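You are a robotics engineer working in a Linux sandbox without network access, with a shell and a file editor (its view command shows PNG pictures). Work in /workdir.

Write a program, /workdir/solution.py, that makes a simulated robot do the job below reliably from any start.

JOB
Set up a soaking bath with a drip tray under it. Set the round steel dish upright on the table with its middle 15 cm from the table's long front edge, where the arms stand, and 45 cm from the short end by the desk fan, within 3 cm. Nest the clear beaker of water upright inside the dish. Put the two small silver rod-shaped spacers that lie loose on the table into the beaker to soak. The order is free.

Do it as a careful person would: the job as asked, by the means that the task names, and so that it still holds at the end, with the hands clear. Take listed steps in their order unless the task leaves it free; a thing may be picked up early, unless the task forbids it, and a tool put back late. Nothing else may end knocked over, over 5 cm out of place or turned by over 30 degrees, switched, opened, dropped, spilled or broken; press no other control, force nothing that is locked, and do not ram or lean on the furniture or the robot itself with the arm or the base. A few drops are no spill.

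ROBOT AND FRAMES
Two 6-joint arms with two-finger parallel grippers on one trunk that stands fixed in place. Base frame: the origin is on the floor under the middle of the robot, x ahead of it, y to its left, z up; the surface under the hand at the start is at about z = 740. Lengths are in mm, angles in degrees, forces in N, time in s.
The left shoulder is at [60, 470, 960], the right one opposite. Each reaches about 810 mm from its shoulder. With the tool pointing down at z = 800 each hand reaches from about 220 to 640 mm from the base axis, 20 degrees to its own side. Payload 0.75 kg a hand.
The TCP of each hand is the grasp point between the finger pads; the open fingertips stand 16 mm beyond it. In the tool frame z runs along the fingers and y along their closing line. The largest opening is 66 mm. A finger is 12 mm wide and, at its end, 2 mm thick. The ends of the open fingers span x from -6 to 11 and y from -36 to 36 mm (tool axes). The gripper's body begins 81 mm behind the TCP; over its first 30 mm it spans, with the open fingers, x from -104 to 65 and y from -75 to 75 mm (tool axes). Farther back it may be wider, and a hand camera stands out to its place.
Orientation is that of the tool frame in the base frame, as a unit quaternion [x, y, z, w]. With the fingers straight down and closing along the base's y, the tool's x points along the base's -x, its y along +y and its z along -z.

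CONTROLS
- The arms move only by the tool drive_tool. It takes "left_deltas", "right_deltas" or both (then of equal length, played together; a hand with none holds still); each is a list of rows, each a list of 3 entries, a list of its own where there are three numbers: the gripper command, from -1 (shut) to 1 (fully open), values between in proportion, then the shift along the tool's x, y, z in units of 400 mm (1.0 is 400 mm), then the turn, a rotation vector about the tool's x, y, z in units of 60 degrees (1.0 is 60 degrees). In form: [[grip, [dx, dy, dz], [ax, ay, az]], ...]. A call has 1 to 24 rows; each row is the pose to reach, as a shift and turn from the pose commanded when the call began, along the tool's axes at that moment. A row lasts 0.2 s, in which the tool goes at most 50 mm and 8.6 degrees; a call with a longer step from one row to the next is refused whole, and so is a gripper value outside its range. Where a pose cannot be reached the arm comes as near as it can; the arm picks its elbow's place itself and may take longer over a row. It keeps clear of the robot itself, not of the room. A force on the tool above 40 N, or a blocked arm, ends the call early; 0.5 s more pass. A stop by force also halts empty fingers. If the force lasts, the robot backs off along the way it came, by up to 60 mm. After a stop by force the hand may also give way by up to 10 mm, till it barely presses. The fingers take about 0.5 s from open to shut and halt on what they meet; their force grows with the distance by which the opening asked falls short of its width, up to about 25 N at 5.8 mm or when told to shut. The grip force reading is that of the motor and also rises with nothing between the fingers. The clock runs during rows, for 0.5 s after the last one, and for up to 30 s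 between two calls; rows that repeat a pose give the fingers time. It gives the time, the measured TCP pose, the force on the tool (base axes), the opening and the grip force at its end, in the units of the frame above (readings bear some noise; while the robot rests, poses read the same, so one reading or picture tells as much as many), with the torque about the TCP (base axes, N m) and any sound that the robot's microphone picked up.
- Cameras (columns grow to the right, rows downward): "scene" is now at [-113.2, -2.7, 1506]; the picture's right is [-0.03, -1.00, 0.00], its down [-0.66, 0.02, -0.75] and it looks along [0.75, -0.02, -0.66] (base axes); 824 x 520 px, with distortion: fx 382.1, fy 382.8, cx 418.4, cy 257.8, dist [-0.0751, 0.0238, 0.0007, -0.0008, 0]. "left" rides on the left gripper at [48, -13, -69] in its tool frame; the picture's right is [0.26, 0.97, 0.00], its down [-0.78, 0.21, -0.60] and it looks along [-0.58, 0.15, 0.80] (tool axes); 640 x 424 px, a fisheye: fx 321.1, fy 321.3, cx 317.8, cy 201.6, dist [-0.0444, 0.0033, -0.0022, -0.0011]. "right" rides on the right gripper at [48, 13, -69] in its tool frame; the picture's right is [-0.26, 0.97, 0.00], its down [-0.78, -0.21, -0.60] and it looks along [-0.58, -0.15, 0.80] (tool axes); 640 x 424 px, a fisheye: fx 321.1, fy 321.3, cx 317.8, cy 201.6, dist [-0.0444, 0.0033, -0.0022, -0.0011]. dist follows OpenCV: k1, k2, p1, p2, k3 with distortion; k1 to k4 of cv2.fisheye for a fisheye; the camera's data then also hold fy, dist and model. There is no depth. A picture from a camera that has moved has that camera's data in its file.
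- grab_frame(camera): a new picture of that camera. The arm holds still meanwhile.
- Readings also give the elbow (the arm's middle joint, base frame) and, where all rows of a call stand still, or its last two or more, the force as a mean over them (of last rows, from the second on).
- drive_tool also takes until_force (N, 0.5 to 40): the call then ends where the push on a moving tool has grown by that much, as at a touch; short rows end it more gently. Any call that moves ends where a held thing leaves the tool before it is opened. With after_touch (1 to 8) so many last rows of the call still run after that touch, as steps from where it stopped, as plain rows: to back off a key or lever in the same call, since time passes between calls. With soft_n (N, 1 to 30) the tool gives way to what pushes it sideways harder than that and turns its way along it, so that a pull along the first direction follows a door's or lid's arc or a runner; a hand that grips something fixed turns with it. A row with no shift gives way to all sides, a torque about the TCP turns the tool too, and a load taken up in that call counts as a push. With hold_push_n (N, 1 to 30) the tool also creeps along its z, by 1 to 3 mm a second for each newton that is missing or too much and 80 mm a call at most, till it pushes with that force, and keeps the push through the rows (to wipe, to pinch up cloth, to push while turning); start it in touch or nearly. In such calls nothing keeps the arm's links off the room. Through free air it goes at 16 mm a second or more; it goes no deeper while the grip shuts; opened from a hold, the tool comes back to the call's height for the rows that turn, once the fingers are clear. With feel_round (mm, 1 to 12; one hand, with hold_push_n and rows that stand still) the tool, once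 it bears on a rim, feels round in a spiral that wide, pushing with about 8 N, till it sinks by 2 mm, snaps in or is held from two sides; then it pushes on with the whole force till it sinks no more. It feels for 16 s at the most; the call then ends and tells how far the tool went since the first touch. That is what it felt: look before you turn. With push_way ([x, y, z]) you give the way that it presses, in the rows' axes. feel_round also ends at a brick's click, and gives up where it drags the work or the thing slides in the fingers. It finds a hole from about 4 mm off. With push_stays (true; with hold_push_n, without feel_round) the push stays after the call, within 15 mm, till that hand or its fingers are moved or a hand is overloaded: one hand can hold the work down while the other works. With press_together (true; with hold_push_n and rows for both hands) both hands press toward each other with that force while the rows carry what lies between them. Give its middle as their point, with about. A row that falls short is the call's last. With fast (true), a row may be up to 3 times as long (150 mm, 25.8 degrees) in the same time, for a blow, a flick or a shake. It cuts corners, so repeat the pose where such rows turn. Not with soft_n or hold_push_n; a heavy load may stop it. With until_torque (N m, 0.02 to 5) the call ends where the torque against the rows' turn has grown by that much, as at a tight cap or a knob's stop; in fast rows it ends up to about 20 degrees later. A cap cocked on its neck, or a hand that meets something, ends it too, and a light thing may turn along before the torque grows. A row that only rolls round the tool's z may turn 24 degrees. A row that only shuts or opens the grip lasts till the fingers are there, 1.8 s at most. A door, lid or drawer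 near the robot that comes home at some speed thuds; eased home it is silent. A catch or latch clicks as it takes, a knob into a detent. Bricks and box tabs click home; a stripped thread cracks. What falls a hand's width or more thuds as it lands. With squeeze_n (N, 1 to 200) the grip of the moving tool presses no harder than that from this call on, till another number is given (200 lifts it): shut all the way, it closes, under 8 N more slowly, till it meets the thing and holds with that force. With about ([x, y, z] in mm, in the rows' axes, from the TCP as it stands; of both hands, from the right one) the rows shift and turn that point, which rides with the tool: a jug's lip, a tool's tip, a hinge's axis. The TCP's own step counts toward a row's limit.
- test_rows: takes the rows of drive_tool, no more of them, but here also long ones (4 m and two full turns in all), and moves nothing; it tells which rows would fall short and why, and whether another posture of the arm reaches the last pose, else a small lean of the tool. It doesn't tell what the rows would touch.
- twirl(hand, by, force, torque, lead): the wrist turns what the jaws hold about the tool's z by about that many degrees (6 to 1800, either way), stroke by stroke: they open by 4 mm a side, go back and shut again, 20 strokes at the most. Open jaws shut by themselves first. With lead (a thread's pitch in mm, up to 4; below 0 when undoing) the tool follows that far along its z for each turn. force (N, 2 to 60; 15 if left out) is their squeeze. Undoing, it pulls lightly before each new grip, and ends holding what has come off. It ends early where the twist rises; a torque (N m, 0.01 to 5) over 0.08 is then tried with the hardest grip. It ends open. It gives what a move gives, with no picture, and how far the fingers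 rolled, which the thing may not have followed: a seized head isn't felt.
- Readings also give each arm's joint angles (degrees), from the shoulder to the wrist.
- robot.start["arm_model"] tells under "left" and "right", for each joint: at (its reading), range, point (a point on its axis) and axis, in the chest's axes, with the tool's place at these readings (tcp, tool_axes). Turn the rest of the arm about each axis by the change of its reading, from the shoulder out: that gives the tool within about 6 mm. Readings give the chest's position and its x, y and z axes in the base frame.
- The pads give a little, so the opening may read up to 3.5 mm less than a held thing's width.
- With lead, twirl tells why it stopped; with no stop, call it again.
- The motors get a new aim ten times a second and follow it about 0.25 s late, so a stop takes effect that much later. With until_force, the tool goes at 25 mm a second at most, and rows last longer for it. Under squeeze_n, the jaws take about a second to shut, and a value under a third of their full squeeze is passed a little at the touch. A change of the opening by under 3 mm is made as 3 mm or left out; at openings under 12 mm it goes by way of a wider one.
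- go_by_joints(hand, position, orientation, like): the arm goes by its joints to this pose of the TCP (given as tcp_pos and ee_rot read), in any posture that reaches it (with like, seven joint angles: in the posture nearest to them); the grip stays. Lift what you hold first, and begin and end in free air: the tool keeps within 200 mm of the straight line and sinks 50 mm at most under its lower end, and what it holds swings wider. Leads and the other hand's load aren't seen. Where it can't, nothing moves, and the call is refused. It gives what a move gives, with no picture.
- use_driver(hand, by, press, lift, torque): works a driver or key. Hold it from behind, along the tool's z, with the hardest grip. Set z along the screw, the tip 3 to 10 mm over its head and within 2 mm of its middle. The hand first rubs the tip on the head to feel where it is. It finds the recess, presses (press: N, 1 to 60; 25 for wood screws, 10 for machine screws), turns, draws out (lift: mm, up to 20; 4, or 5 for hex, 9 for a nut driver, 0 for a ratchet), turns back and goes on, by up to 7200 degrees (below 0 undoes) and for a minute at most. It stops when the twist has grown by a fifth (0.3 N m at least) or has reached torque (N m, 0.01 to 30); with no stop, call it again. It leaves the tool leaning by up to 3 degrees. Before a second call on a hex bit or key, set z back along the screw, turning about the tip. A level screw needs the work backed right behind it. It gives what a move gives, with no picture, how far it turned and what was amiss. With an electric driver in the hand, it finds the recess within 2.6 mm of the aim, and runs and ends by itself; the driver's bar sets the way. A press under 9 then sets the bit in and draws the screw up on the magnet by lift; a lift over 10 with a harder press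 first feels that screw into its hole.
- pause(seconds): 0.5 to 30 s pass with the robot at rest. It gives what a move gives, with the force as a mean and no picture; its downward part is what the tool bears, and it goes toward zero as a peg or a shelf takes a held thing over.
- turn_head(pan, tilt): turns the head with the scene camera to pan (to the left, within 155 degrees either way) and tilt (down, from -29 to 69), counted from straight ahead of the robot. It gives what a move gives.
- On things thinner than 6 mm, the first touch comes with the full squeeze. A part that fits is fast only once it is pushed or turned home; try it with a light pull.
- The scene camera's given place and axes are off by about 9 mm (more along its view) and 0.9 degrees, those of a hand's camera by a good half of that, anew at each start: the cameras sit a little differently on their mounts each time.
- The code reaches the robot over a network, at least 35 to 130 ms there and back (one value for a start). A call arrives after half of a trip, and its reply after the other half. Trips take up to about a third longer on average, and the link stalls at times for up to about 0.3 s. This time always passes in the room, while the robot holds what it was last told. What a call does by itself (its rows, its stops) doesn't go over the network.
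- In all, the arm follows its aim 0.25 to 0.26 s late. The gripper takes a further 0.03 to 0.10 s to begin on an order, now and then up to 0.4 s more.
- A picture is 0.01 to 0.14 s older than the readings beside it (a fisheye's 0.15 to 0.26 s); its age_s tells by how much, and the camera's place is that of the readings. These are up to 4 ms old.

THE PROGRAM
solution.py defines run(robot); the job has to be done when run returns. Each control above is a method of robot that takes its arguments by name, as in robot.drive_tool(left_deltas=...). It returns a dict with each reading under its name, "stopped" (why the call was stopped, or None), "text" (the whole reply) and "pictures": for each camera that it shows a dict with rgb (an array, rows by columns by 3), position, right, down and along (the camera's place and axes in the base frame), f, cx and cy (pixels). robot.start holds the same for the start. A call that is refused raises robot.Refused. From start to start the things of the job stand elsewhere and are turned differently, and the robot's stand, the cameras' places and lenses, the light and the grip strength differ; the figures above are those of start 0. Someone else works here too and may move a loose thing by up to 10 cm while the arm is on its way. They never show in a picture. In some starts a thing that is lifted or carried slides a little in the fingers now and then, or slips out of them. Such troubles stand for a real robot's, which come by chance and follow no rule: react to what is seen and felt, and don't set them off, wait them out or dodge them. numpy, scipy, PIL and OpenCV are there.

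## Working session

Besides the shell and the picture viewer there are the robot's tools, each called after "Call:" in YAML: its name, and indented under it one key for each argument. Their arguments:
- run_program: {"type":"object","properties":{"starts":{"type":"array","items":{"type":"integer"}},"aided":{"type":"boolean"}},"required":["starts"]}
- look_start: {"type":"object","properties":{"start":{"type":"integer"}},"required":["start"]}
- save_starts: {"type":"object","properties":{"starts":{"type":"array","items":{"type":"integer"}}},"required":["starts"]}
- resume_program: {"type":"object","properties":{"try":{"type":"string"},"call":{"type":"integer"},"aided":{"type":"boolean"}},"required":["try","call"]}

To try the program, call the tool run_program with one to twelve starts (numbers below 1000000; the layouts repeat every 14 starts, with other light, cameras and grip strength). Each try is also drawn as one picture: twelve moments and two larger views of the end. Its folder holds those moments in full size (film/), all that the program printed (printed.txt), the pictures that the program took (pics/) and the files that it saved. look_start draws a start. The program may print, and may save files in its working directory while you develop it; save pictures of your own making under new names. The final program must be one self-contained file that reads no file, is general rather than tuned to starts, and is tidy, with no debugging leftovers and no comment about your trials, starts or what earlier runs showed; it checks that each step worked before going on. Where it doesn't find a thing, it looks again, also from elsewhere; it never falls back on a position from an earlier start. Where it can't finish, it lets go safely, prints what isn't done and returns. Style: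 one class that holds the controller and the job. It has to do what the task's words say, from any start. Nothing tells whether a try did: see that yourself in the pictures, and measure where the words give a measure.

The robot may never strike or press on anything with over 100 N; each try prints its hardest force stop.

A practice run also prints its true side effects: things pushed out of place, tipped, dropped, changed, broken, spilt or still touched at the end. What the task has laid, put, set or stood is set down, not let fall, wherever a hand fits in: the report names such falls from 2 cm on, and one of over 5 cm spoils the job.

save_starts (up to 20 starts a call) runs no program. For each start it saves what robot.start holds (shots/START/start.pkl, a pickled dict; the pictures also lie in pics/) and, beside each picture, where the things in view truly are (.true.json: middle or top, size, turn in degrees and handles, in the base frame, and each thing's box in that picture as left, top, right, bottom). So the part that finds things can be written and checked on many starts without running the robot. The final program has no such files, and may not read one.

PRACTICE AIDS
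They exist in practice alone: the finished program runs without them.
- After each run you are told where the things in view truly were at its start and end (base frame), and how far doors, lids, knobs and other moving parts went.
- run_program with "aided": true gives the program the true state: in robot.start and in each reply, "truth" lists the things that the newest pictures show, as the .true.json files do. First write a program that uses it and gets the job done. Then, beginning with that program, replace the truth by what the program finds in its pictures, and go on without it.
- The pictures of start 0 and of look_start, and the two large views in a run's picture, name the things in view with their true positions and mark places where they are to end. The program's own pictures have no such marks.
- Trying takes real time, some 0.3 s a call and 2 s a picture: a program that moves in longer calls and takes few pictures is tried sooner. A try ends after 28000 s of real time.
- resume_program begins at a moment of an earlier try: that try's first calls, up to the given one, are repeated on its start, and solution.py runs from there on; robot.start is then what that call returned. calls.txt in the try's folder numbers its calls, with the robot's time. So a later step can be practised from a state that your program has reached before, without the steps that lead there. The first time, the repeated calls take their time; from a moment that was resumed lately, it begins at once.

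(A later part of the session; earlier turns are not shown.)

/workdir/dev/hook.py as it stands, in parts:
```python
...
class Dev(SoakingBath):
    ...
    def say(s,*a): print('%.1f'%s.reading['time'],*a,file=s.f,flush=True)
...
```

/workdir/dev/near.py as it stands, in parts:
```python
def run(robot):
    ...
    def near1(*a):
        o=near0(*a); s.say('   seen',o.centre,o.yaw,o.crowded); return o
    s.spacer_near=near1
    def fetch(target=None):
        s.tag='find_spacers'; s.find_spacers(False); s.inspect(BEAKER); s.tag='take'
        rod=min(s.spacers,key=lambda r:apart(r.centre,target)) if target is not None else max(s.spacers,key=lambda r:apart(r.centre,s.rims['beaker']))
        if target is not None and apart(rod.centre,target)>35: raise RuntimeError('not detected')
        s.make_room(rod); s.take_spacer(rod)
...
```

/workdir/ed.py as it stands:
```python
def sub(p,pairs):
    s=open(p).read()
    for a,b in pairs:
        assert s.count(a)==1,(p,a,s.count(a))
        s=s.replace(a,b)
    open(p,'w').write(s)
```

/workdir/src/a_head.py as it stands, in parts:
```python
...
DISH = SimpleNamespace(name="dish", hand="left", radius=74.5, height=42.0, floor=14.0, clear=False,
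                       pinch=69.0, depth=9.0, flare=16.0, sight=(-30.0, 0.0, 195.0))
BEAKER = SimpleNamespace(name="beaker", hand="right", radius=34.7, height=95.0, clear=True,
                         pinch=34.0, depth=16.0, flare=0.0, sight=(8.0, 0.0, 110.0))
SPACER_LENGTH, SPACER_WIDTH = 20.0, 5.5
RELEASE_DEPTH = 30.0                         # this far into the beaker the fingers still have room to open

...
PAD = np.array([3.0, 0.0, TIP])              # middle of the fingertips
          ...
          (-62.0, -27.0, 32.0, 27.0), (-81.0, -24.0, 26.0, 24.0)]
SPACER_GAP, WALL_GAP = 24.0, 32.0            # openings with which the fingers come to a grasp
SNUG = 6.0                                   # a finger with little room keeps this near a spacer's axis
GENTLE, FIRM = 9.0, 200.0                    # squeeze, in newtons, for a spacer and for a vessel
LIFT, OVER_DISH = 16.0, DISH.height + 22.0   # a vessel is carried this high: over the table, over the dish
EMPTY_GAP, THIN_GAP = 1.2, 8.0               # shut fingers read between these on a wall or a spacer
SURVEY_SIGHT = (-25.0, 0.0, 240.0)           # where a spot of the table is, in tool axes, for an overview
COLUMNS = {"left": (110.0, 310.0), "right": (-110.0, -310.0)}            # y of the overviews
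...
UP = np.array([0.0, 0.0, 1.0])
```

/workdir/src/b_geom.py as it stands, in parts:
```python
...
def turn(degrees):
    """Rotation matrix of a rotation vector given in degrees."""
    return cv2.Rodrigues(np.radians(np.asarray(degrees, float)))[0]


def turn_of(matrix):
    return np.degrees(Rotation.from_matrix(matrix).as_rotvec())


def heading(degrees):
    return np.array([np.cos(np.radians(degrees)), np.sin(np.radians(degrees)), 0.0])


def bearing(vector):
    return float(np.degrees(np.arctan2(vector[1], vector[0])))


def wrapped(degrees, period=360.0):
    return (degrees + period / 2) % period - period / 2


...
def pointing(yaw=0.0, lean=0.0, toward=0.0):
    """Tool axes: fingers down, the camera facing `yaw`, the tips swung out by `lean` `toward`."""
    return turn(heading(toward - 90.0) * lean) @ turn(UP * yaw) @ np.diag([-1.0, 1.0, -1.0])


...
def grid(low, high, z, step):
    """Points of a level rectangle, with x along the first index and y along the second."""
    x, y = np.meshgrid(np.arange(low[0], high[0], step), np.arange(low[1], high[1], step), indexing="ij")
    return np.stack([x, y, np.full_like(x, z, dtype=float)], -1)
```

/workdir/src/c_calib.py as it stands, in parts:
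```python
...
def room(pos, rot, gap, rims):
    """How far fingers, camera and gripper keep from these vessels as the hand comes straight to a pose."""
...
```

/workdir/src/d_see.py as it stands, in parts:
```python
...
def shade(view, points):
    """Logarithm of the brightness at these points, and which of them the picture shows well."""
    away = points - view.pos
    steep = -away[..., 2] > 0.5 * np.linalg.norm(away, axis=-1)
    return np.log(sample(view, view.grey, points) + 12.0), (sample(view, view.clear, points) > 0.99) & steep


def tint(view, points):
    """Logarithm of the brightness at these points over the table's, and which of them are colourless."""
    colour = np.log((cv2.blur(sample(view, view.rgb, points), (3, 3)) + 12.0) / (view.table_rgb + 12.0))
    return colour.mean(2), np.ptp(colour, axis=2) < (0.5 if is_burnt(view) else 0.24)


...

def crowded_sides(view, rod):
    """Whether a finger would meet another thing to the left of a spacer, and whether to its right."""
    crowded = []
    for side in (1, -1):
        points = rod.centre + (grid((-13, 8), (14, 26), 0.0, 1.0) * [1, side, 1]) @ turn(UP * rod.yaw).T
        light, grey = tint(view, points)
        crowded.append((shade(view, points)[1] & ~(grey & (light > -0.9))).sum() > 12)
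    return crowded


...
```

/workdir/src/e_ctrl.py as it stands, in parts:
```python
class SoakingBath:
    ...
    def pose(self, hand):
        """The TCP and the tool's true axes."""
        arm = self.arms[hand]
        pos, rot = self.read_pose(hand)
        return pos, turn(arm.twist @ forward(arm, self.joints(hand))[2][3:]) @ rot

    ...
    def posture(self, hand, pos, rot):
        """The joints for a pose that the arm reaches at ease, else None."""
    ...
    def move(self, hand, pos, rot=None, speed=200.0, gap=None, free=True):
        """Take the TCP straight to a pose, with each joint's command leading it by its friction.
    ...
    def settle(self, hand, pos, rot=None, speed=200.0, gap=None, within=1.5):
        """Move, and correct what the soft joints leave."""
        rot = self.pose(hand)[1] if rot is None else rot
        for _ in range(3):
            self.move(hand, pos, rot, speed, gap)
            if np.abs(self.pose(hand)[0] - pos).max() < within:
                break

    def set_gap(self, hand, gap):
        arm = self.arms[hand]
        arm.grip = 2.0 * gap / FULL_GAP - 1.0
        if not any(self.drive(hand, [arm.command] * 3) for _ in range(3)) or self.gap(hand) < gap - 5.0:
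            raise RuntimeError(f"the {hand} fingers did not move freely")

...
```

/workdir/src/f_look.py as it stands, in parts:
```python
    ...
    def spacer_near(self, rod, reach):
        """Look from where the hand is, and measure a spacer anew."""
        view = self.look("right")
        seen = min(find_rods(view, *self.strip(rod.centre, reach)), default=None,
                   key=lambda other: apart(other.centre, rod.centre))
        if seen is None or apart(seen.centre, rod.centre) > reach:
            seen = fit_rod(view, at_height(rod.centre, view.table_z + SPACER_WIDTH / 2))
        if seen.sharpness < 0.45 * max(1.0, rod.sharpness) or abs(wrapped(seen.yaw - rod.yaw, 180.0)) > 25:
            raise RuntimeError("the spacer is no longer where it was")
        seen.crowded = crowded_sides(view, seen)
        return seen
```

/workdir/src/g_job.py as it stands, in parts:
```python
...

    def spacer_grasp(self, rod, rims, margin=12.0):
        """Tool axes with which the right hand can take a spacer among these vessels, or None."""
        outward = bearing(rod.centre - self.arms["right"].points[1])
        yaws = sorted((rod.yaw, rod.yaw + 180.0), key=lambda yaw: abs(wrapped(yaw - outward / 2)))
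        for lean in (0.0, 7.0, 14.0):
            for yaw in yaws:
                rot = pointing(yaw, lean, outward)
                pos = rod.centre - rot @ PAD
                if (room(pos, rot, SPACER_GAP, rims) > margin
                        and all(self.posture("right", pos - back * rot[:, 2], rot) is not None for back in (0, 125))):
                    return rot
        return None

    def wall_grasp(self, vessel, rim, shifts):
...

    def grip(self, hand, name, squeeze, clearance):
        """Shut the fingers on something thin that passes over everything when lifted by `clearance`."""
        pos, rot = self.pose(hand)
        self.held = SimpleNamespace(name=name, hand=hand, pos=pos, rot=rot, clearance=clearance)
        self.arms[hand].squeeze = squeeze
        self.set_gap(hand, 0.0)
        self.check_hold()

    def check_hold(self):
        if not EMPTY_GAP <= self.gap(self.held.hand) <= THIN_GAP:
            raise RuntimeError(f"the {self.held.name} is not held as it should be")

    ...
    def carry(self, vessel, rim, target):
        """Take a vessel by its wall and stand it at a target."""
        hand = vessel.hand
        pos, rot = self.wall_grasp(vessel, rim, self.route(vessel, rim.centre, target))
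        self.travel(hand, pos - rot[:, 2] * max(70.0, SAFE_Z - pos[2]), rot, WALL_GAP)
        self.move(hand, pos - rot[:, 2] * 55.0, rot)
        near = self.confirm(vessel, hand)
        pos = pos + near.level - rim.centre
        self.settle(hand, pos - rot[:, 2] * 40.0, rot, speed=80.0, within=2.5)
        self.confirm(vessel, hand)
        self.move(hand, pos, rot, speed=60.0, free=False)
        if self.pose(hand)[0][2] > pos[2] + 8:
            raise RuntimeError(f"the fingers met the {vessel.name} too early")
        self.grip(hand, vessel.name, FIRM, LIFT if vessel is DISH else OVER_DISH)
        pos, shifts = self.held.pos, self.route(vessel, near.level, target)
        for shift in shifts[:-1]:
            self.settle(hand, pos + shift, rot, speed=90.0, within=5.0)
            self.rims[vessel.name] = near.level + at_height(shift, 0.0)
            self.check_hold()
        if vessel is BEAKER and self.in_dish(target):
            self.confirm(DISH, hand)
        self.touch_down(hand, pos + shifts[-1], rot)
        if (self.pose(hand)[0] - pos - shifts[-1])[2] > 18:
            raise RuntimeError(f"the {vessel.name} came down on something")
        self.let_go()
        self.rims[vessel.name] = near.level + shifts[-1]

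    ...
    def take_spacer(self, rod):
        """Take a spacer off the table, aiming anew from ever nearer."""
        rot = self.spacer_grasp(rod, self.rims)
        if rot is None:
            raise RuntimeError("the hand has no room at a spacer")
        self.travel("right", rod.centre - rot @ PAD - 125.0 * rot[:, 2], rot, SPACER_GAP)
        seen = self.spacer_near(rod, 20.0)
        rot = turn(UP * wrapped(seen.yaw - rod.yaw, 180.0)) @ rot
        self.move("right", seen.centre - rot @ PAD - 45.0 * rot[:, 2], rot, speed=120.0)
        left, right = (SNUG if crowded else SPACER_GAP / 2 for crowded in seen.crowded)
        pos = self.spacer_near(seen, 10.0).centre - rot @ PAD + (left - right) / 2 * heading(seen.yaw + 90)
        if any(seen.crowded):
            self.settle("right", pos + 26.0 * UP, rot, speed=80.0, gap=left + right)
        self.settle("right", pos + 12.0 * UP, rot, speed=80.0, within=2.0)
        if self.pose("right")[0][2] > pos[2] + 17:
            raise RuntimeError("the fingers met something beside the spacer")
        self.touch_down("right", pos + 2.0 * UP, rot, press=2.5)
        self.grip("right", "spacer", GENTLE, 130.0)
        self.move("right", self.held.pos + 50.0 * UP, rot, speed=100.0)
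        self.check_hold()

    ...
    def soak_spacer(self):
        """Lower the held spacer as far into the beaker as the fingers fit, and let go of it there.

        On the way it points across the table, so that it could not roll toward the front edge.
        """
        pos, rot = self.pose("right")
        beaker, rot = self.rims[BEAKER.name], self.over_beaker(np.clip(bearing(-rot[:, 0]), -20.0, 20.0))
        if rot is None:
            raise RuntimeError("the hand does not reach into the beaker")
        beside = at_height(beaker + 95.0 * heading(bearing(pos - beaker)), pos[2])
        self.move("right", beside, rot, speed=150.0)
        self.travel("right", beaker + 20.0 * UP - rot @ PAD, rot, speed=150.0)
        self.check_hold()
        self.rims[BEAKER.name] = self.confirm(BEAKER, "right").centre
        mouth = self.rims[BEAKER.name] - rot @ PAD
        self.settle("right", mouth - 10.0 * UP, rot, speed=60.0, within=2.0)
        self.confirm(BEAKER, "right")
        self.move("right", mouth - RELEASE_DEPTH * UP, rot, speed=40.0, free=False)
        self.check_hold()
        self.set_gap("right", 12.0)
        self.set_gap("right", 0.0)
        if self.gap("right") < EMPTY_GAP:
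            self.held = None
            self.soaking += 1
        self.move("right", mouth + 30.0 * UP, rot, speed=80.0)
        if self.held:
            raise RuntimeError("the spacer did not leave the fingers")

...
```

```bash
cd /workdir; sed -n '82,135p' runs/018_start10/log.txt | sed 's/  */ /g; s/\[ /[/g' | grep -v "look " | cut -c1-170 | grep -v "260\.\|1000\." | tail -42
```

```text
123.7 PLACED tester13
128.8 r move [225.9 -110. 980. ] err [0.1 -0.8 -0.4] [-0.1 -0.6 -0.2] gap 65.9 F [1.4, 0.5, -7.9] 
130.6 r move [325.9 -110. 980. ] err [-1.9 1.7 -1.2] [0. -0. 0.3] gap 65.9 F [-11.5, -15.7, -5.3] 
132.5 r move [425.9 -110. 980. ] err [-0.4 2.2 -1.1] [0.2 0.3 0.3] gap 65.9 F [-19.1, -19.1, -7.7] 
134.9 r move [425.9 -310. 980. ] err [2.5 -1.6 3. ] [0.1 -0.6 0.1] gap 65.9 F [16.3, 8.9, 3.3] 
136.8 r move [325.9 -310. 980. ] err [-1.2 -0.5 2.6] [0.7 -0.5 -0. ] gap 65.9 F [13.3, 8.5, 2.6] 
138.6 r move [225.9 -310. 980. ] err [2.8 -1.5 1.4] [0.2 -0.7 0.2] gap 65.9 F [9.2, 8.7, 1.3] 
151.2 r move [256.6 -253.6 942.9] err [-1.8 -0.2 -0.6] [0.3 -0.2 -0.4] gap 65.9 F [-7.9, -9.9, -1.8] 
156.6 r move [464.2 -255.8 883.8] err [1.5 -1.6 0.8] [-0.2 -0.1 0.2] gap 23.9 F [-16.8, -9.2, -1.9] 
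162.2 r move [225.9 -110. 980. ] err [-2.8 0.7 -6.5] [-0.5 0.2 0.3] gap 65.5 F [-0.3, -2.1, -8.7] 
164.0 r move [325.9 -110. 980. ] err [-4.6 1.5 -0.3] [-0. 0.4 -0.2] gap 65.5 F [-10.2, -16.9, -5.8] 
165.9 r move [425.9 -110. 980. ] err [1.8 0.2 -0.2] [-0.4 -0.3 -0.2] gap 65.5 F [-19.0, -19.0, -7.8] 
168.3 r move [425.9 -310. 980. ] err [-1.4 1. -3. ] [0.2 0.5 -0.2] gap 65.5 F [15.3, 9.4, 1.1] 
170.2 r move [325.9 -310. 980. ] err [0.9 -1.4 2.1] [-0. -0.2 0.2] gap 65.5 F [13.1, 8.7, 3.0] 
172.0 r move [225.9 -310. 980. ] err [-1.4 0.1 0.9] [0. -0.2 -0.3] gap 65.5 F [9.5, 9.9, 2.2] 
183.2 r move [256.2 -253.5 942.9] err [0.7 0.7 1.1] [0.3 -0.4 -0.3] gap 65.5 F [-7.5, -10.3, -2.7] 
188.3 r move [466.1 -250. 883.8] err [2.4 0. 1.2] [-0.1 -0.1 0.1] gap 23.8 F [-7.5, -3.6, 1.2] 
188.3 seen [471.4 -254.3 742.8] -88.0 [np.True_, np.False_]
190.6 r move [471.3 -251.3 803.8] err [0.8 -0.1 2.6] [0.2 0.1 -0.3] gap 23.8 F [3.9, 2.2, 6.3] 
190.6 seen [471.2 -252.1 742.8] -90.0 [np.True_, np.False_]
192.3 r move [468.1 -249.2 784.8] err [3.1 -2.3 1.4] [-0. -0.2 -0.1] gap 17.9 F [4.1, 1.2, 4.8] 
193.5 r move [468.1 -249.2 784.8] err [1.3 -1.2 0.1] [0.2 0.2 -0.3] gap 17.9 F [5.4, 2.6, 4.4] 
194.9 r move [468.1 -249.2 770.8] err [-0.3 -2.5 -0.1] [-0.2 0.2 0.1] gap 17.9 F [-3.4, -2.5, 5.2] 
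196.0 r move [468.1 -249.2 770.8] err [1. -1.2 -1. ] [0.1 -0.1 0.1] gap 17.9 F [-10.9, -7.7, 4.4] 
197.2 r move [468.1 -249.2 764.8] err [1.9 -0.8 5. ] [0.2 -0.3 0.1] gap 16.9 F [-17.3, -9.5, 13.3] 
198.6 r move [468.1 -249.2 760.8] err [3. -0.7 9. ] [0.3 -0.4 0.1] gap 16.5 F [-13.6, -6.0, 17.7] 
201.3 set_gap right 0.0 -> 0.0 dt 1.8 [472.5 -250. 767.5] [-4.8, -3.4, 5.1]
203.7 r move [471.2 -250.9 890. ] err [-0.3 -1.8 -8.9] gap 0.0 F [-2.0, -1.7, -9.0] 
204.8 r move [470.9 -252.7 890. ] err [0.2 -0.2 -4.4] gap 0.0 F [-1.2, -1.4, -9.9] 
210.0 r move [225.9 -110. 980. ] err [0.2 -1.2 -1.2] [-0.6 -0.6 0.4] gap 65.9 F [0.7, 2.2, -6.8] 
211.9 r move [325.9 -110. 980. ] err [-2. 0.7 1. ] [-0.2 -0.1 0.2] gap 65.9 F [-11.0, -15.7, -5.9] 
213.7 r move [425.9 -110. 980. ] err [0.7 1.1 -1.7] [0.1 -0. 0.2] gap 65.9 F [-18.5, -18.6, -7.8] 
216.2 r move [425.9 -310. 980. ] err [-1.8 -0.4 -0.5] [0.6 -0.1 0. ] gap 65.9 F [16.7, 9.4, 2.6] 
```

```bash
cd /workdir; sed -n '546,640p' runs/018_start13/log.txt | sed 's/  */ /g; s/\[ /[/g' | grep -v "look " | cut -c1-150 | grep -v " 980\. \]\| 1000\.\]" | head -48
```

```text
902.7 PLACED dish
905.4 r move [226. -110. 980.] err [-0.4 -0.8 -0.4] [-0.2 -0.9 0.1] gap 66.0 F [6.8, 11.4, -1.8] 
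907.3 r move [326. -110. 980.] err [-1.4 -0.5 -0.5] [0.1 0.3 0.3] gap 66.0 F [-10.7, -13.7, -5.2] 
909.2 r move [426. -110. 980.] err [-0.3 0.5 1.9] [0.1 0.5 0.1] gap 66.0 F [-17.4, -16.0, -7.3] 
911.7 r move [426. -310. 980.] err [0.2 1.1 -0.4] [0.7 0.2 -0. ] gap 66.0 F [14.6, 7.2, 2.3] 
913.6 r move [326. -310. 980.] err [1.2 -1.2 2.3] [1. 0.1 -0.1] gap 66.0 F [11.7, 6.5, 2.6] 
915.6 r move [226. -310. 980.] err [-0.4 -1.4 1.8] [0.5 -0.6 -0.1] gap 66.0 F [7.9, 5.7, -1.0] 
928.2 r move [294.7 -259.8 939.8] err [-0.8 -0.5 -0.5] [0.3 -0.4 0.1] gap 66.0 F [-9.2, -7.1, 0.1] 
933.0 l move [304.7 84.8 981.4] err [-0.6 -1.8 -1.4] [0.3 -0.1 0.3] gap 66.0 F [-9.7, 16.2, -5.4] 
936.5 l move [266.5 158.1 885.7] err [0.9 -0.5 -1.9] [0.4 0.4 0. ] gap 32.0 F [9.9, -13.6, -1.9] 
938.0 l move [277.6 146.9 830.6] err [1.3 -0.6 2.1] [-0.2 -0.3 -0. ] gap 32.0 F [-8.6, 9.8, 3.7] 
939.5 l move [281.7 147.3 816.2] err [0.6 -1.2 1.2] [-0.1 -0.2 -0.2] gap 32.0 F [1.6, -3.1, 6.5] 
941.7 l move [289.5 139.5 777.7] err [0.7 -0.8 1.3] [-0.2 -0.4 0.1] gap 32.0 F [-8.0, 9.5, 6.0] 
943.1 set_gap left 0.0 -> 4.0 dt 1.4 [292.3 139.2 779.3] [-6.5, 12.0, 5.1]
944.5 l move [290.2 138.7 795. ] err [-2.3 1.9 -4.6] [0.8 0.9 0.2] gap 3.6 F [0.4, 2.0, -5.9] 
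946.9 l move [306.4 225.3 795. ] err [-3.4 0.5 -3.2] [0.1 0.6 0.4] gap 3.6 F [8.5, -11.2, -4.8] 
948.1 l move [306.4 225.3 783. ] err [-0.1 -0.1 0.1] [-0.2 0.1 0.3] gap 3.6 F [-11.7, 10.4, 8.3] 
949.3 l move [306.4 225.3 779. ] err [0.3 -1.2 1.9] [-0.3 0.2 0.3] gap 4.0 F [-10.9, 11.9, 11.1] 
950.5 l move [306.4 225.3 775. ] err [0.8 -1.6 5.5] [-0.5 -0.4 0.2] gap 4.0 F [1.2, 2.8, 18.5] 
952.9 set_gap left 32.0 -> 32.0 dt 1.4 [306.8 223.2 780.6] [3.7, -0.6, 1.5]
954.9 l move [294.6 235.5 838.1] err [1.4 -1.6 2.5] gap 32.0 F [8.4, -9.4, -6.7] 
956.5 l move [285.3 244.9 890. ] err [1.2 -0.7 2. ] gap 32.0 F [-1.8, 0.0, -9.8] 
963.2 r move [337.5 -13.3 883.8] err [0.2 -1.1 -0. ] [-0.7 -0.2 0.1] gap 24.0 F [-11.7, -20.5, -2.5] 
963.2 seen [335.3 -14. 742.8] 0.0 [np.False_, np.False_]
965.5 r move [338.3 -14. 803.8] err [0.4 2.5 2.9] [-0.2 -0.2 -0.1] gap 24.0 F [2.4, 1.9, 5.6] 
965.5 seen [335.5 -15.5 742.8] 4.0 [np.False_, np.False_]
967.3 r move [338.5 -15.5 770.8] err [-1.6 2.1 1.8] [0.2 0.2 -0.4] gap 24.0 F [1.5, 3.7, 4.9] 
968.5 r move [338.5 -15.5 770.8] err [-0. 0.1 -0. ] [-0.2 -0.3 0. ] gap 24.0 F [2.3, 4.8, 3.6] 
969.7 r move [338.5 -15.5 764.8] err [-1.5 1.5 0.8] [0.4 0.1 0. ] gap 24.0 F [1.7, 4.8, 4.8] 
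970.9 r move [338.5 -15.5 760.8] err [1.6 3.2 2.1] [0.5 -0.4 -0.1] gap 24.0 F [-10.7, -17.7, 3.3] 
972.4 r move [338.5 -15.5 756.8] err [-0.6 1.2 1.2] [0.4 0.2 -0.1] gap 24.0 F [1.5, 4.2, 4.0] 
973.5 r move [338.5 -15.5 752.8] err [-0.6 0.5 2.6] [0.1 0.1 0. ] gap 24.0 F [-0.9, 0.9, 9.8] 
974.9 r move [338.5 -15.5 748.8] err [1.6 3.8 6.5] [0.5 -0.4 -0.2] gap 24.8 F [-11.3, -20.2, 12.0] 
981.9 set_gap right 0.0 -> 12.0 dt 6.0 [340.6 -14.3 755.2] [-0.7, -1.3, 14.9]
981.9 STOPPED take stopped in row 3 (right hand): the force on the tool passed its limit at 40 N (the readings are from after the stop); the commanded
983.2 r move [340.2 -11.4 759.2] err [0.1 3.5 3.2] [0.3 0. -0.6] gap 2.0 F [-6.6, -11.5, 0.3] stopped in row 3 (right hand): the force on the tool pas
984.4 r move [340.2 -11.4 759.2] err [-0.1 2.4 1.4] [0.5 0. 0.3] gap 0.0 F [2.3, 6.8, 1.8] 
985.6 r move [340.2 -11.4 755.2] err [0.2 2.5 5.3] [0.8 0.1 0.2] gap 0.0 F [-3.1, -3.5, 11.7] 
988.0 set_gap right 32.0 -> 32.0 dt 1.4 [339.5 -9.9 758.3] [1.7, 3.1, 4.2]
990.0 r move [339.2 -11.1 818.3] err [-3. -2.8 -13.9] gap 32.0 F [-0.7, 0.0, -8.4] 
992.1 r move [337.5 -13.7 890. ] err [-1.3 -1.8 -12.6] gap 32.0 F [-0.4, 0.2, -8.6] 
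993.3 r move [336.5 -15.3 890. ] err [-0.1 -1.3 -6.2] gap 32.0 F [1.4, 3.4, -7.7] 
995.5 r move [226. -110. 980.] err [0.6 -3.2 0.9] [-0.3 0.5 0.1] gap 66.0 F [7.2, 14.4, -0.7] 
997.4 r move [326. -110. 980.] err [0.9 1. 2.5] [0.2 0. 0.6] gap 66.0 F [-9.4, -10.1, -3.8] 
999.3 r move [426. -110. 980.] err [1.6 0.5 -1.4] [0.3 0.2 0.2] gap 66.0 F [-17.4, -15.2, -7.4] 
1001.9 r move [426. -310. 980.] err [1.2 0.6 -2. ] [0.6 0.4 0.2] gap 66.0 F [15.8, 7.5, 2.5] 
1003.8 r move [326. -310. 980.] err [0.4 -0.3 0.9] [0.8 0. 0. ] gap 66.0 F [12.1, 5.6, 2.2] 
1005.7 r move [226. -310. 980.] err [1.5 -2.5 1.5] [1.1 -0.5 0.3] gap 66.0 F [9.9, 7.5, 1.0] 
```

```bash
cd /workdir; cat src/b_geom.py; cat dv.py | head -50; cat mont.py; cat t34.py | head -30; cat dev/full.py
```

```text
# ---------------------------------------------------------------- geometry

def turn(degrees):
    """Rotation matrix of a rotation vector given in degrees."""
    return cv2.Rodrigues(np.radians(np.asarray(degrees, float)))[0]


def turn_of(matrix):
    return np.degrees(Rotation.from_matrix(matrix).as_rotvec())


def heading(degrees):
    return np.array([np.cos(np.radians(degrees)), np.sin(np.radians(degrees)), 0.0])


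def bearing(vector):
    return float(np.degrees(np.arctan2(vector[1], vector[0])))


def wrapped(degrees, period=360.0):
    return (degrees + period / 2) % period - period / 2


def apart(a, b):
    """Distance as seen from above."""
    return float(np.hypot(a[0] - b[0], a[1] - b[1]))


def off_path(point, start, end):
    """Distance from a straight path, as seen from above."""
    way = (end - start)[:2]
    return apart(point, start[:2] + way * np.clip((point - start)[:2] @ way / (way @ way + 1e-9), 0.0, 1.0))


def at_height(point, z):
    return np.array([point[0], point[1], z], float)


def pointing(yaw=0.0, lean=0.0, toward=0.0):
    """Tool axes: fingers down, the camera facing `yaw`, the tips swung out by `lean` `toward`."""
    return turn(heading(toward - 90.0) * lean) @ turn(UP * yaw) @ np.diag([-1.0, 1.0, -1.0])


def circle(centre, radius, count=72):
    angles = np.linspace(0, 2 * np.pi, count, endpoint=False)
    return centre + radius * np.stack([np.cos(angles), np.sin(angles), 0 * angles], -1)


def forward(arm, joints):
    """TCP, tool axes, joint axes and joint points that the motors would read at these joints."""
    rot, shift, axes, points = np.eye(3), np.zeros(3), [], []
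    for axis, point, angle in zip(arm.axes, arm.points, joints - arm.zero):
        axes.append(rot @ axis)
        points.append(rot @ point + shift)
        step = turn(axis * angle)
        shift = shift + rot @ (point - step @ point)
        rot = rot @ step
    return rot @ arm.tcp + shift, rot @ arm.tool, np.array(axes), np.array(points)


def inverse(arm, pos, rot, joints, twist=(0.0, 0.0, 0.0)):
    """Joints near the given ones for a pose, with the wrist joints off by `twist`; else None."""
    joints = np.array(joints, float)
    for _ in range(40):
        tcp, tool, axes, points = forward(arm, joints)
        miss = np.r_[pos - tcp, 3.0 * turn_of(rot @ (turn(twist @ axes[3:]) @ tool).T)]
        if np.abs(miss).max() < 0.02:
            return joints
        jacobian = np.r_[np.radians(np.cross(axes, tcp - points)).T, 3.0 * axes.T]
        step = np.linalg.solve(jacobian.T @ jacobian + 1e-3 * np.eye(6), jacobian.T @ miss)
        joints += step * min(1.0, 25.0 / np.abs(step).max())
    return None


def project(view, points):
    """Pixels, in a hand camera's fisheye picture, of points in the base frame."""
    x, y, z = np.moveaxis((np.asarray(points, float) - view.pos) @ view.axes, -1, 0)
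    radial = np.hypot(x, y) + 1e-9
    angle = np.arctan2(radial, z)
    scale = angle * np.polyval(np.r_[view.dist[::-1], 1.0], np.minimum(angle, 1.5) ** 2) / radial
    return np.stack([x * scale, y * scale], -1) * view.matrix.diagonal()[:2] + view.matrix[:2, 2]


def rays(view, pixels):
    """Unit directions, in the base frame, of pixels."""
    flat = cv2.fisheye.undistortPoints(np.asarray(pixels, float).reshape(-1, 1, 2), view.matrix, view.dist)[:, 0]
    out = np.c_[flat, np.ones(len(flat))] @ view.axes.T
    return out / np.linalg.norm(out, axis=1, keepdims=True)


def sample(view, image, points):
    """Values of an image of this view at a two-dimensional array of points."""
    pixels = project(view, points).astype(np.float32)
    return cv2.remap(image, pixels[..., 0], pixels[..., 1], cv2.INTER_LINEAR)


def grid(low, high, z, step):
    """Points of a level rectangle, with x along the first index and y along the second."""
    x, y = np.meshgrid(np.arange(low[0], high[0], step), np.arange(low[1], high[1], step), indexing="ij")
    return np.stack([x, y, np.full_like(x, z, dtype=float)], -1)


import pickle,glob,sys,numpy as np,cv2,importlib
from types import SimpleNamespace
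import sol
from sol import *
from mont import mont
np.set_printoptions(precision=1,suppress=True,linewidth=200)
def views(run):
    out=[]
    for d in pickle.load(open(run+'/log.pkl','rb')):
        v=SimpleNamespace(**d); v.u8=v.rgb; v.rgb=v.rgb.astype(np.float32); v.grey=v.rgb.mean(2)
        v.clear=np.ones_like(v.grey) if v.cam=='scene' else clear_of_fingers(v); v.table_rgb=np.percentile(v.rgb[v.clear>0.5],75,axis=0); v.run=run; v.i=len(out); out.append(v)
    return out
def tr(v,k): return [x for x in v.truth if k in x['name']]
def dots(im,U,col=(0,0,255),f=1):
    for u in np.reshape(U,(-1,2))*f:
        if np.abs(u).max()<5000: cv2.circle(im,(int(round(u[0]*8)),int(round(u[1]*8))),8,col,-1,cv2.LINE_AA,3)
def overlay(v):
    im=v.u8[...,::-1].copy()
    for x in tr(v,'dish'): dots(im,project(v,circle(at_height(x['centre'],782),73)))
    for x in tr(v,'beaker'): dots(im,project(v,circle(at_height(x['centre'],x['foot_top_z'][1]),35,30)))
    for x in tr(v,'spacer'): dots(im,project(v,[x['centre']]))
    for x in tr(v,'strip'):
        f=x['top'][0]-135; l=x['top'][1]+590
        dots(im,project(v,np.r_[np.linspace([f,l,740],[f,l-1000,740],70),np.linspace([f,l,740],[f+400,l,740],30)]))
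    cv2.drawContours(im,cv2.findContours((v.clear>.5).astype(np.uint8),cv2.RETR_LIST,cv2.CHAIN_APPROX_NONE)[0],-1,(0,255,0),1)
    cv2.putText(im,f'{v.run[5:]} {v.i} {v.tag}',(5,415),0,.6,(255,255,0),2)
    return cv2.resize(im,(640,424))
if __name__=='__main__':
    V=views(sys.argv[1]); mont([overlay(V[int(i)]) for i in sys.argv[3:]],3,float(sys.argv[2]))
from camlib import *
import sys
def mont(ims,cols=3,f=1.,out='v/a.png'):
    ims=list(ims)
    while len(ims)%cols: ims.append(ims[0]*0)
    im=np.vstack([np.hstack(ims[i:i+cols]) for i in range(0,len(ims),cols)])
    cv2.imwrite(out,cv2.resize(im,None,fx=f,fy=f,interpolation=cv2.INTER_AREA if f<1 else cv2.INTER_CUBIC))
if __name__=='__main__':
    L=pickle.load(open(sys.argv[1]+'/log.pkl','rb'))
    mont([L[int(i)]['pic']['rgb'][...,::-1] for i in sys.argv[3:]],3,float(sys.argv[2]))
from dv import *
from t20 import crop,FRONT,END
from t14 import each
import os,time
def lazy(run):
    for i,d in enumerate(pickle.load(open(run+'/log.pkl','rb'))):
        if d['cam']=='right' and d['tag'] in('find_spacers','spacer_near','take'):
            v=SimpleNamespace(**d); v.u8=v.rgb; v.rgb=v.rgb.astype(np.float32); v.grey=v.rgb.mean(2); v.clear=clear_of_fingers(v)
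            v.table_rgb=np.percentile(v.rgb[v.clear>0.5],75,axis=0); v.run=run; v.i=i; yield v
if __name__=='__main__':
  ims=[];n=0;t=time.time()
  for run in sorted(sum([glob.glob('runs/'+p) for p in sys.argv[2:]],[])):
    for v in lazy(run):
        k=int(v.run.split('start')[1])%14; c=np.array([FRONT[k],END.get(k,420.)]); n+=1
        for r in find_rods(v,c-[0,1050],c+[340,-10]):
            if not r.clear: ims.append(cv2.resize(crop(v,r.centre,'%.2f'%r.sharpness),(120,120)))
    print(run,n,len(ims),int(time.time()-t),flush=True)
  pickle.dump(ims,open(sys.argv[1],'wb'))
def run(robot):
    s=Dev(robot)
    def wrap(n):
        f=getattr(s,n)
        def g(*a,**k):
            s.tag=n; s.say('>>',n,*[x.name for x in a if hasattr(x,'name')]); o=f(*a,**k)
            if n in('inspect','confirm'): s.say('   =',o and (o.centre,o.level,'%.2f %.2f'%(o.shown,o.support),o.spout),[(x['centre'],x.get('tilt')) for x in s.things(a[0].name)])
            if n=='spacer_near': s.say('   =',o.centre,o.yaw,round(o.sharpness,2),o.crowded,[(x['centre'],x['yaw']) for x in s.things('spacer')])
            if n=='measure_edge': s.say('   =',o and (o[0],bearing(o[1])))
            if n=='find_table': s.say('   =',s.corner,s.goal,s.rims)
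            if n=='find_spacers': s.say('   =',s.rims,[(r.centre,r.yaw,round(r.sharpness,2)) for r in s.spacers])
            if n in('grip','let_go','soak_spacer','set_gap'): s.say('   gap',s.gap('left'),s.gap('right'))
            if n in("grip","let_go","soak_spacer") and PEEK: s.peek('dish','beaker','spacer')
            return o
        g.__name__=n; setattr(s,n,g)
    PEEK='truth' in robot.start
    for n in 'calibrate find_table find_spacers inspect confirm grip let_go carry take_spacer soak_spacer recover spacer_near measure_edge'.split(): wrap(n)
    try: s.run()
    except Exception: print(traceback.format_exc()[-900:])
    s.save()
```

```bash
cd /workdir; grep -h "set_gap right 0.0" runs/018_start1[03]/log.txt | sed 's/  */ /g; s/\[ /[/g' | awk '{print}' | cut -c1-110 | head -40
```

```text
99.1 set_gap right 0.0 -> 5.3 dt 3.1 [464.9 -143. 754.5] [-1.6, 1.5, 7.9]
201.3 set_gap right 0.0 -> 0.0 dt 1.8 [472.5 -250. 767.5] [-4.8, -3.4, 5.1]
254.3 set_gap right 0.0 -> 5.3 dt 2.1 [470.4 -249.4 755.1] [-10.6, -5.4, 6.3]
323.7 set_gap right 0.0 -> 5.3 dt 2.0 [468.5 -265.9 755.2] [-9.1, -4.1, 9.8]
386.6 set_gap right 0.0 -> 5.1 dt 2.9 [469.8 -244.9 755.5] [-0.8, -0.3, 10.8]
456.4 set_gap right 0.0 -> 5.1 dt 2.3 [510. -192.3 755.1] [-10.2, -4.5, 8.0]
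524.4 set_gap right 0.0 -> 0.0 dt 1.8 [467.3 -353.3 763.3] [5.5, 2.4, 4.4]
575.0 set_gap right 0.0 -> 10.6 dt 5.9 [457.8 -353. 755.8] [-3.5, -0.5, 19.5]
633.4 set_gap right 0.0 -> 5.1 dt 4.8 [470.8 -350. 756. ] [-14.4, -3.9, 8.1]
700.9 set_gap right 0.0 -> 0.0 dt 1.9 [480.4 -112.2 762.6] [-16.4, -14.8, 4.0]
752.9 set_gap right 0.0 -> 0.0 dt 2.0 [481. -115. 761.5] [-5.0, -6.0, 7.1]
835.8 set_gap right 0.0 -> 12.5 dt 6.0 [379.1 -177.5 754.4] [1.0, -2.5, 16.7]
890.2 set_gap right 0.0 -> 5.1 dt 3.9 [380.5 -176.7 754.8] [-6.5, -6.7, 9.2]
970.4 set_gap right 0.0 -> 4.8 dt 6.5 [472.2 -236.3 756. ] [-5.3, -0.9, 11.8]
1044.3 set_gap right 0.0 -> 4.8 dt 2.3 [488.4 -24.3 754.1] [14.6, 17.1, 4.1]
1106.2 set_gap right 0.0 -> 4.8 dt 2.9 [521.6 -54.2 754.3] [7.9, 8.4, 5.4]
1210.9 set_gap right 0.0 -> 5.3 dt 2.6 [344.9 28.3 752.8] [-3.5, -6.8, 7.2]
96.2 set_gap right 0.0 -> 5.2 dt 2.4 [464. -87.3 756. ] [-6.9, -8.8, 5.1]
167.9 set_gap right 0.0 -> 0.0 dt 1.7 [473.5 -251.5 761.8] [-12.7, -6.5, 6.2]
215.1 set_gap right 0.0 -> 0.0 dt 1.8 [474.8 -254.1 764.5] [-4.0, -2.1, 3.6]
260.0 set_gap right 0.0 -> 0.0 dt 1.8 [473. -251.7 761.9] [4.8, 1.6, 5.9]
305.9 set_gap right 0.0 -> 0.0 dt 1.8 [476.5 -253.8 766.2] [0.3, 1.2, 3.4]
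351.6 set_gap right 0.0 -> 0.0 dt 1.8 [476.1 -253.4 761.6] [-2.9, -1.0, 3.8]
408.6 set_gap right 0.0 -> 5.2 dt 2.2 [471.2 -257.2 756.3] [3.4, 1.8, 9.8]
475.9 set_gap right 0.0 -> 5.6 dt 3.7 [468.9 -250.7 756.5] [-5.0, -6.3, 10.2]
543.8 set_gap right 0.0 -> 5.2 dt 2.3 [501.4 -199.2 756.8] [0.5, 1.9, 5.4]
616.4 set_gap right 0.0 -> 5.2 dt 2.0 [469.2 -350.4 756.8] [-1.3, -1.3, 10.2]
690.7 set_gap right 0.0 -> 5.2 dt 2.7 [473.3 -119.7 755.9] [-15.6, -14.2, 7.8]
759.4 set_gap right 0.0 -> 5.2 dt 2.6 [471.7 -238. 756.6] [-1.7, 0.7, 8.8]
831.3 set_gap right 0.0 -> 5.2 dt 2.0 [481. -35.8 755.9] [-1.5, -1.3, 4.4]
881.0 set_gap right 0.0 -> 5.6 dt 3.2 [459.4 -73. 755.5] [6.2, 5.5, 10.7]
981.9 set_gap right 0.0 -> 12.0 dt 6.0 [340.6 -14.3 755.2] [-0.7, -1.3, 14.9]
1038.0 set_gap right 0.0 -> 5.2 dt 3.5 [338.8 -2.8 755.3] [-4.5, -7.2, 9.6]
```

```bash
cd /workdir; cp -r src src_bak_1135; cat > e1.py <<'EOF'
from ed import sub
sub('src/a_head.py',[
('''SPACER_GAP, WALL_GAP = 24.0, 32.0            # openings with which the fingers come to a grasp
SNUG = 6.0                                   # a finger with little room keeps this near a spacer's axis
GENTLE, FIRM = 9.0, 200.0                    # squeeze, in newtons, for a spacer and for a vessel
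''','''SPACER_GAP, WALL_GAP = 24.0, 32.0            # openings with which the fingers come to a grasp
SPACER_HOLDS = [(False, SPACER_GAP, 0.0), (False, 18.0, 3.0), (False, 18.0, -3.0),    # by its ends?, opening and
                (True, 31.0, 0.0)]                                                    # shift along the closing line
GENTLE, FIRM = 9.0, 200.0                    # squeeze in newtons; a spacer is carried gently
'''),
('''EMPTY_GAP, THIN_GAP = 1.2, 8.0               # shut fingers read between these on a wall or a spacer
''','''EMPTY_GAP = 1.2                              # shut fingers read more than this with anything between them
'''),
('''pinch=69.0, depth=9.0, flare''','''pinch=69.0, depth=9.0, flare'''),
])
sub('src/d_see.py',[
('''def crowded_sides(view, rod):
    """Whether a finger would meet another thing to the left of a spacer, and whether to its right."""
    crowded = []
    for side in (1, -1):
        points = rod.centre + (grid((-13, 8), (14, 26), 0.0, 1.0) * [1, side, 1]) @ turn(UP * rod.yaw).T
        light, grey = tint(view, points)
        crowded.append((shade(view, points)[1] & ~(grey & (light > -0.9))).sum() > 12)
    return crowded
''','''def things_around(view, rod):
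    """The spots near a spacer, a millimetre apart, that other things take up."""
    flat = grid((-32, -32), (33, 33), 0.0, 1.0)
    points = rod.centre + flat @ turn(UP * rod.yaw).T
    light, grey = tint(view, points)
    beyond = (np.abs(flat[..., :2]) > (13, 6)).any(2)
    return points[beyond & shade(view, points)[1] & ~(grey & (light > -0.9))]
''')])
sub('src/f_look.py',[('''        seen.crowded = crowded_sides(view, seen)
''','''        seen.around = things_around(view, seen)
''')])
sub('src/g_job.py',[
('''    def spacer_grasp(self, rod, rims, margin=12.0):
        """Tool axes with which the right hand can take a spacer among these vessels, or None."""
        outward = bearing(rod.centre - self.arms["right"].points[1])
        yaws = sorted((rod.yaw, rod.yaw + 180.0), key=lambda yaw: abs(wrapped(yaw - outward / 2)))
        for lean in (0.0, 7.0, 14.0):
            for yaw in yaws:
                rot = pointing(yaw, lean, outward)
                pos = rod.centre - rot @ PAD
                if (room(pos, rot, SPACER_GAP, rims) > margin
                        and all(self.posture("right", pos - back * rot[:, 2], rot) is not None for back in (0, 125))):
                    return rot
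        return None
''','''    def spacer_grasp(self, rod, rims, margin=12.0, by_ends=False, tilt=0.0):
        """Tool axes with which the right hand can take a spacer among these vessels, or None.

        With `tilt` the hand is tipped over about the fingers' closing line.
        """
        outward, yaw = bearing(rod.centre - self.arms["right"].points[1]), rod.yaw + 90.0 * by_ends
        yaws = sorted((yaw, yaw + 180.0), key=lambda either: abs(wrapped(either - outward / 2)))
        for lean in (0.0, 7.0, 14.0):
            for either in yaws:
                rot = turn(heading(yaw + 90.0) * tilt) @ pointing(either, lean, outward)
                pos = rod.centre - rot @ PAD
                if (room(pos, rot, SPACER_GAP, rims) > margin
                        and all(self.posture("right", pos - back * rot[:, 2], rot) is not None for back in (0, 125))):
                    return rot
        return None

    def clearest_hold(self, rod):
        """The plainest way of taking a spacer in which the fingers keep clear of the low things around it."""
        holds = []
        for by_ends, gap, aside in SPACER_HOLDS:
            for tilt in (0.0, 15.0, -15.0):
                rot = self.spacer_grasp(rod, self.rims, 8.0, by_ends, tilt)
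                if rot is not None:
                    shift = aside * rot[:, 1] + 3.0 * np.sign(tilt) * heading(rod.yaw + 90.0 * by_ends)
                    x, y, _ = np.abs((rod.around + 18.0 * UP - rod.centre - shift) @ rot).T
                    met = np.sum((x < 13.5) & (y < gap / 2 + 13.0))
                    holds.append(SimpleNamespace(rot=rot, gap=gap, shift=shift, met=met,
                                                 width=SPACER_LENGTH if by_ends else SPACER_WIDTH))
                    if met < 12:
                        return holds[-1]
        if not holds:
            raise RuntimeError("the hand has no room at a spacer")
        return min(holds, key=lambda hold: hold.met)
'''),
('''    def grip(self, hand, name, squeeze, clearance):
        """Shut the fingers on something thin that passes over everything when lifted by `clearance`."""
        pos, rot = self.pose(hand)
        self.held = SimpleNamespace(name=name, hand=hand, pos=pos, rot=rot, clearance=clearance)
        self.arms[hand].squeeze = squeeze
        self.set_gap(hand, 0.0)
        self.check_hold()

    def check_hold(self):
        if not EMPTY_GAP <= self.gap(self.held.hand) <= THIN_GAP:
''','''    def grip(self, hand, name, width, clearance):
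        """Shut the fingers on a thing of this width, which passes over everything when lifted by `clearance`."""
        pos, rot = self.pose(hand)
        self.held = SimpleNamespace(name=name, hand=hand, pos=pos, rot=rot, width=width, clearance=clearance)
        self.arms[hand].squeeze = FIRM
        self.set_gap(hand, 0.0)
        self.check_hold()

    def check_hold(self):
        if not max(EMPTY_GAP, self.held.width - 4.5) <= self.gap(self.held.hand) <= self.held.width + 3.0:
'''),
('''self.grip(hand, vessel.name, FIRM, LIFT''','''self.grip(hand, vessel.name, WALL_WIDTH, LIFT'''),
('''        rot = turn(UP * wrapped(seen.yaw - rod.yaw, 180.0)) @ rot
        self.move("right", seen.centre - rot @ PAD - 45.0 * rot[:, 2], rot, speed=120.0)
        left, right = (SNUG if crowded else SPACER_GAP / 2 for crowded in seen.crowded)
        pos = self.spacer_near(seen, 10.0).centre - rot @ PAD + (left - right) / 2 * heading(seen.yaw + 90)
        if any(seen.crowded):
            self.settle("right", pos + 26.0 * UP, rot, speed=80.0, gap=left + right)
        self.settle("right", pos + 12.0 * UP, rot, speed=80.0, within=2.0)
''','''        hold = self.clearest_hold(seen)
        rot, back = hold.rot, -hold.rot[:, 2]
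        if np.linalg.norm(turn_of(rot @ self.pose("right")[1].T)) > 10:
            self.move("right", seen.centre - rot @ PAD + 125.0 * back, rot)
        self.move("right", seen.centre - rot @ PAD + 45.0 * back, rot, speed=120.0, gap=max(hold.gap, SPACER_GAP))
        pos = self.spacer_near(seen, 10.0).centre - rot @ PAD + hold.shift
        if len(seen.around) > 12:
            self.settle("right", pos + 26.0 * back, rot, speed=80.0, gap=hold.gap)
        self.settle("right", pos + 12.0 * back, rot, speed=80.0, within=2.0)
'''),
('''        self.grip("right", "spacer", GENTLE, 130.0)
        self.move("right", self.held.pos + 50.0 * UP, rot, speed=100.0)
''','''        self.grip("right", "spacer", hold.width, 130.0)
        self.arms["right"].squeeze = GENTLE
        self.move("right", self.held.pos + 50.0 * back, rot, speed=100.0)
'''),
('''        self.move("right", mouth - RELEASE_DEPTH * UP, rot, speed=40.0, free=False)
        self.check_hold()
        self.set_gap("right", 12.0)
''','''        depth = RELEASE_DEPTH - 0.6 * (self.held.width - SPACER_WIDTH)
        self.move("right", mouth - depth * UP, rot, speed=40.0, free=False)
        self.check_hold()
        self.set_gap("right", self.held.width + 6.5)
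'''),
])
sub('src/a_head.py',[('''SPACER_LENGTH, SPACER_WIDTH = 20.0, 5.5
''','''WALL_WIDTH = 5.0                             # of either vessel, at the most
SPACER_LENGTH, SPACER_WIDTH = 20.0, 5.5
''')])
sub('dev/near.py',[('o.crowded)','len(o.around))'),("    def fetch(",'''    ch=s.clearest_hold
    def ch1(r):
        o=ch(r); s.say('   HOLD',o.gap,o.width,o.shift,o.met,o.rot[:,2]*100); print('[hold',o.gap,o.shift[:2],o.met,end='] '); return o
    s.clearest_hold=ch1
    def fetch(''')])
sub('dev/full.py',[('o.crowded','len(o.around)'),("            if n=='measure_edge'","            if n=='clearest_hold': s.say('   =',o.gap,o.shift,o.met)\n            if n=='measure_edge'"),("spacer_near measure_edge'","spacer_near measure_edge clearest_hold'")])
EOF
python3 e1.py; ./mk.sh dev/full.py; sed -n '/^def room/,/^$/p' src/c_calib.py src/b_geom.py; grep -n "def room" -A14 src/*.py | cut -c1-150
```

```text
def room(pos, rot, gap, rims):
    """How far fingers, camera and gripper keep from these vessels as the hand comes straight to a pose."""
    body, camera = grid((-104, -75), (66, 76), -81.0, 18.7), grid((28, -35), (69, 36), -55.0, 10.0)
    hand = np.r_[finger_points(-1, gap), finger_points(1, gap), body.reshape(-1, 3), camera.reshape(-1, 3)]
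    points = np.concatenate([pos + (hand - back * UP) @ rot.T for back in (0, 30, 60, 90)])
    return min((np.maximum(np.linalg.norm(points[:, :2] - rims[vessel.name][:2], axis=1) - vessel.radius,
                           points[:, 2] - rims[vessel.name][2]).min()
                for vessel in (DISH, BEAKER) if vessel.name in rims), default=np.inf)

src/c_calib.py:78:def room(pos, rot, gap, rims):
src/c_calib.py-79-    """How far fingers, camera and gripper keep from these vessels as the hand comes straight to a pose."""
src/c_calib.py-80-    body, camera = grid((-104, -75), (66, 76), -81.0, 18.7), grid((28, -35), (69, 36), -55.0, 10.0)
src/c_calib.py-81-    hand = np.r_[finger_points(-1, gap), finger_points(1, gap), body.reshape(-1, 3), camera.reshape(-1, 3)]
src/c_calib.py-82-    points = np.concatenate([pos + (hand - back * UP) @ rot.T for back in (0, 30, 60, 90)])
src/c_calib.py-83-    return min((np.maximum(np.linalg.norm(points[:, :2] - rims[vessel.name][:2], axis=1) - vessel.radius,
src/c_calib.py-84-                           points[:, 2] - rims[vessel.name][2]).min()
src/c_calib.py-85-                for vessel in (DISH, BEAKER) if vessel.name in rims), default=np.inf)
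src/c_calib.py-86-
src/c_calib.py-87-
src/c_calib.py-88-def clear_of_fingers(view):
src/c_calib.py-89-    """Mask of the part of a hand camera's picture that shows the room."""
src/c_calib.py-90-    rows, columns = np.indices(view.grey.shape)
src/c_calib.py-91-    clear = (np.hypot(columns - view.matrix[0, 2], rows - view.matrix[1, 2]) < 312).astype(np.uint8)
src/c_calib.py-92-    for side in (-1, 1):
```

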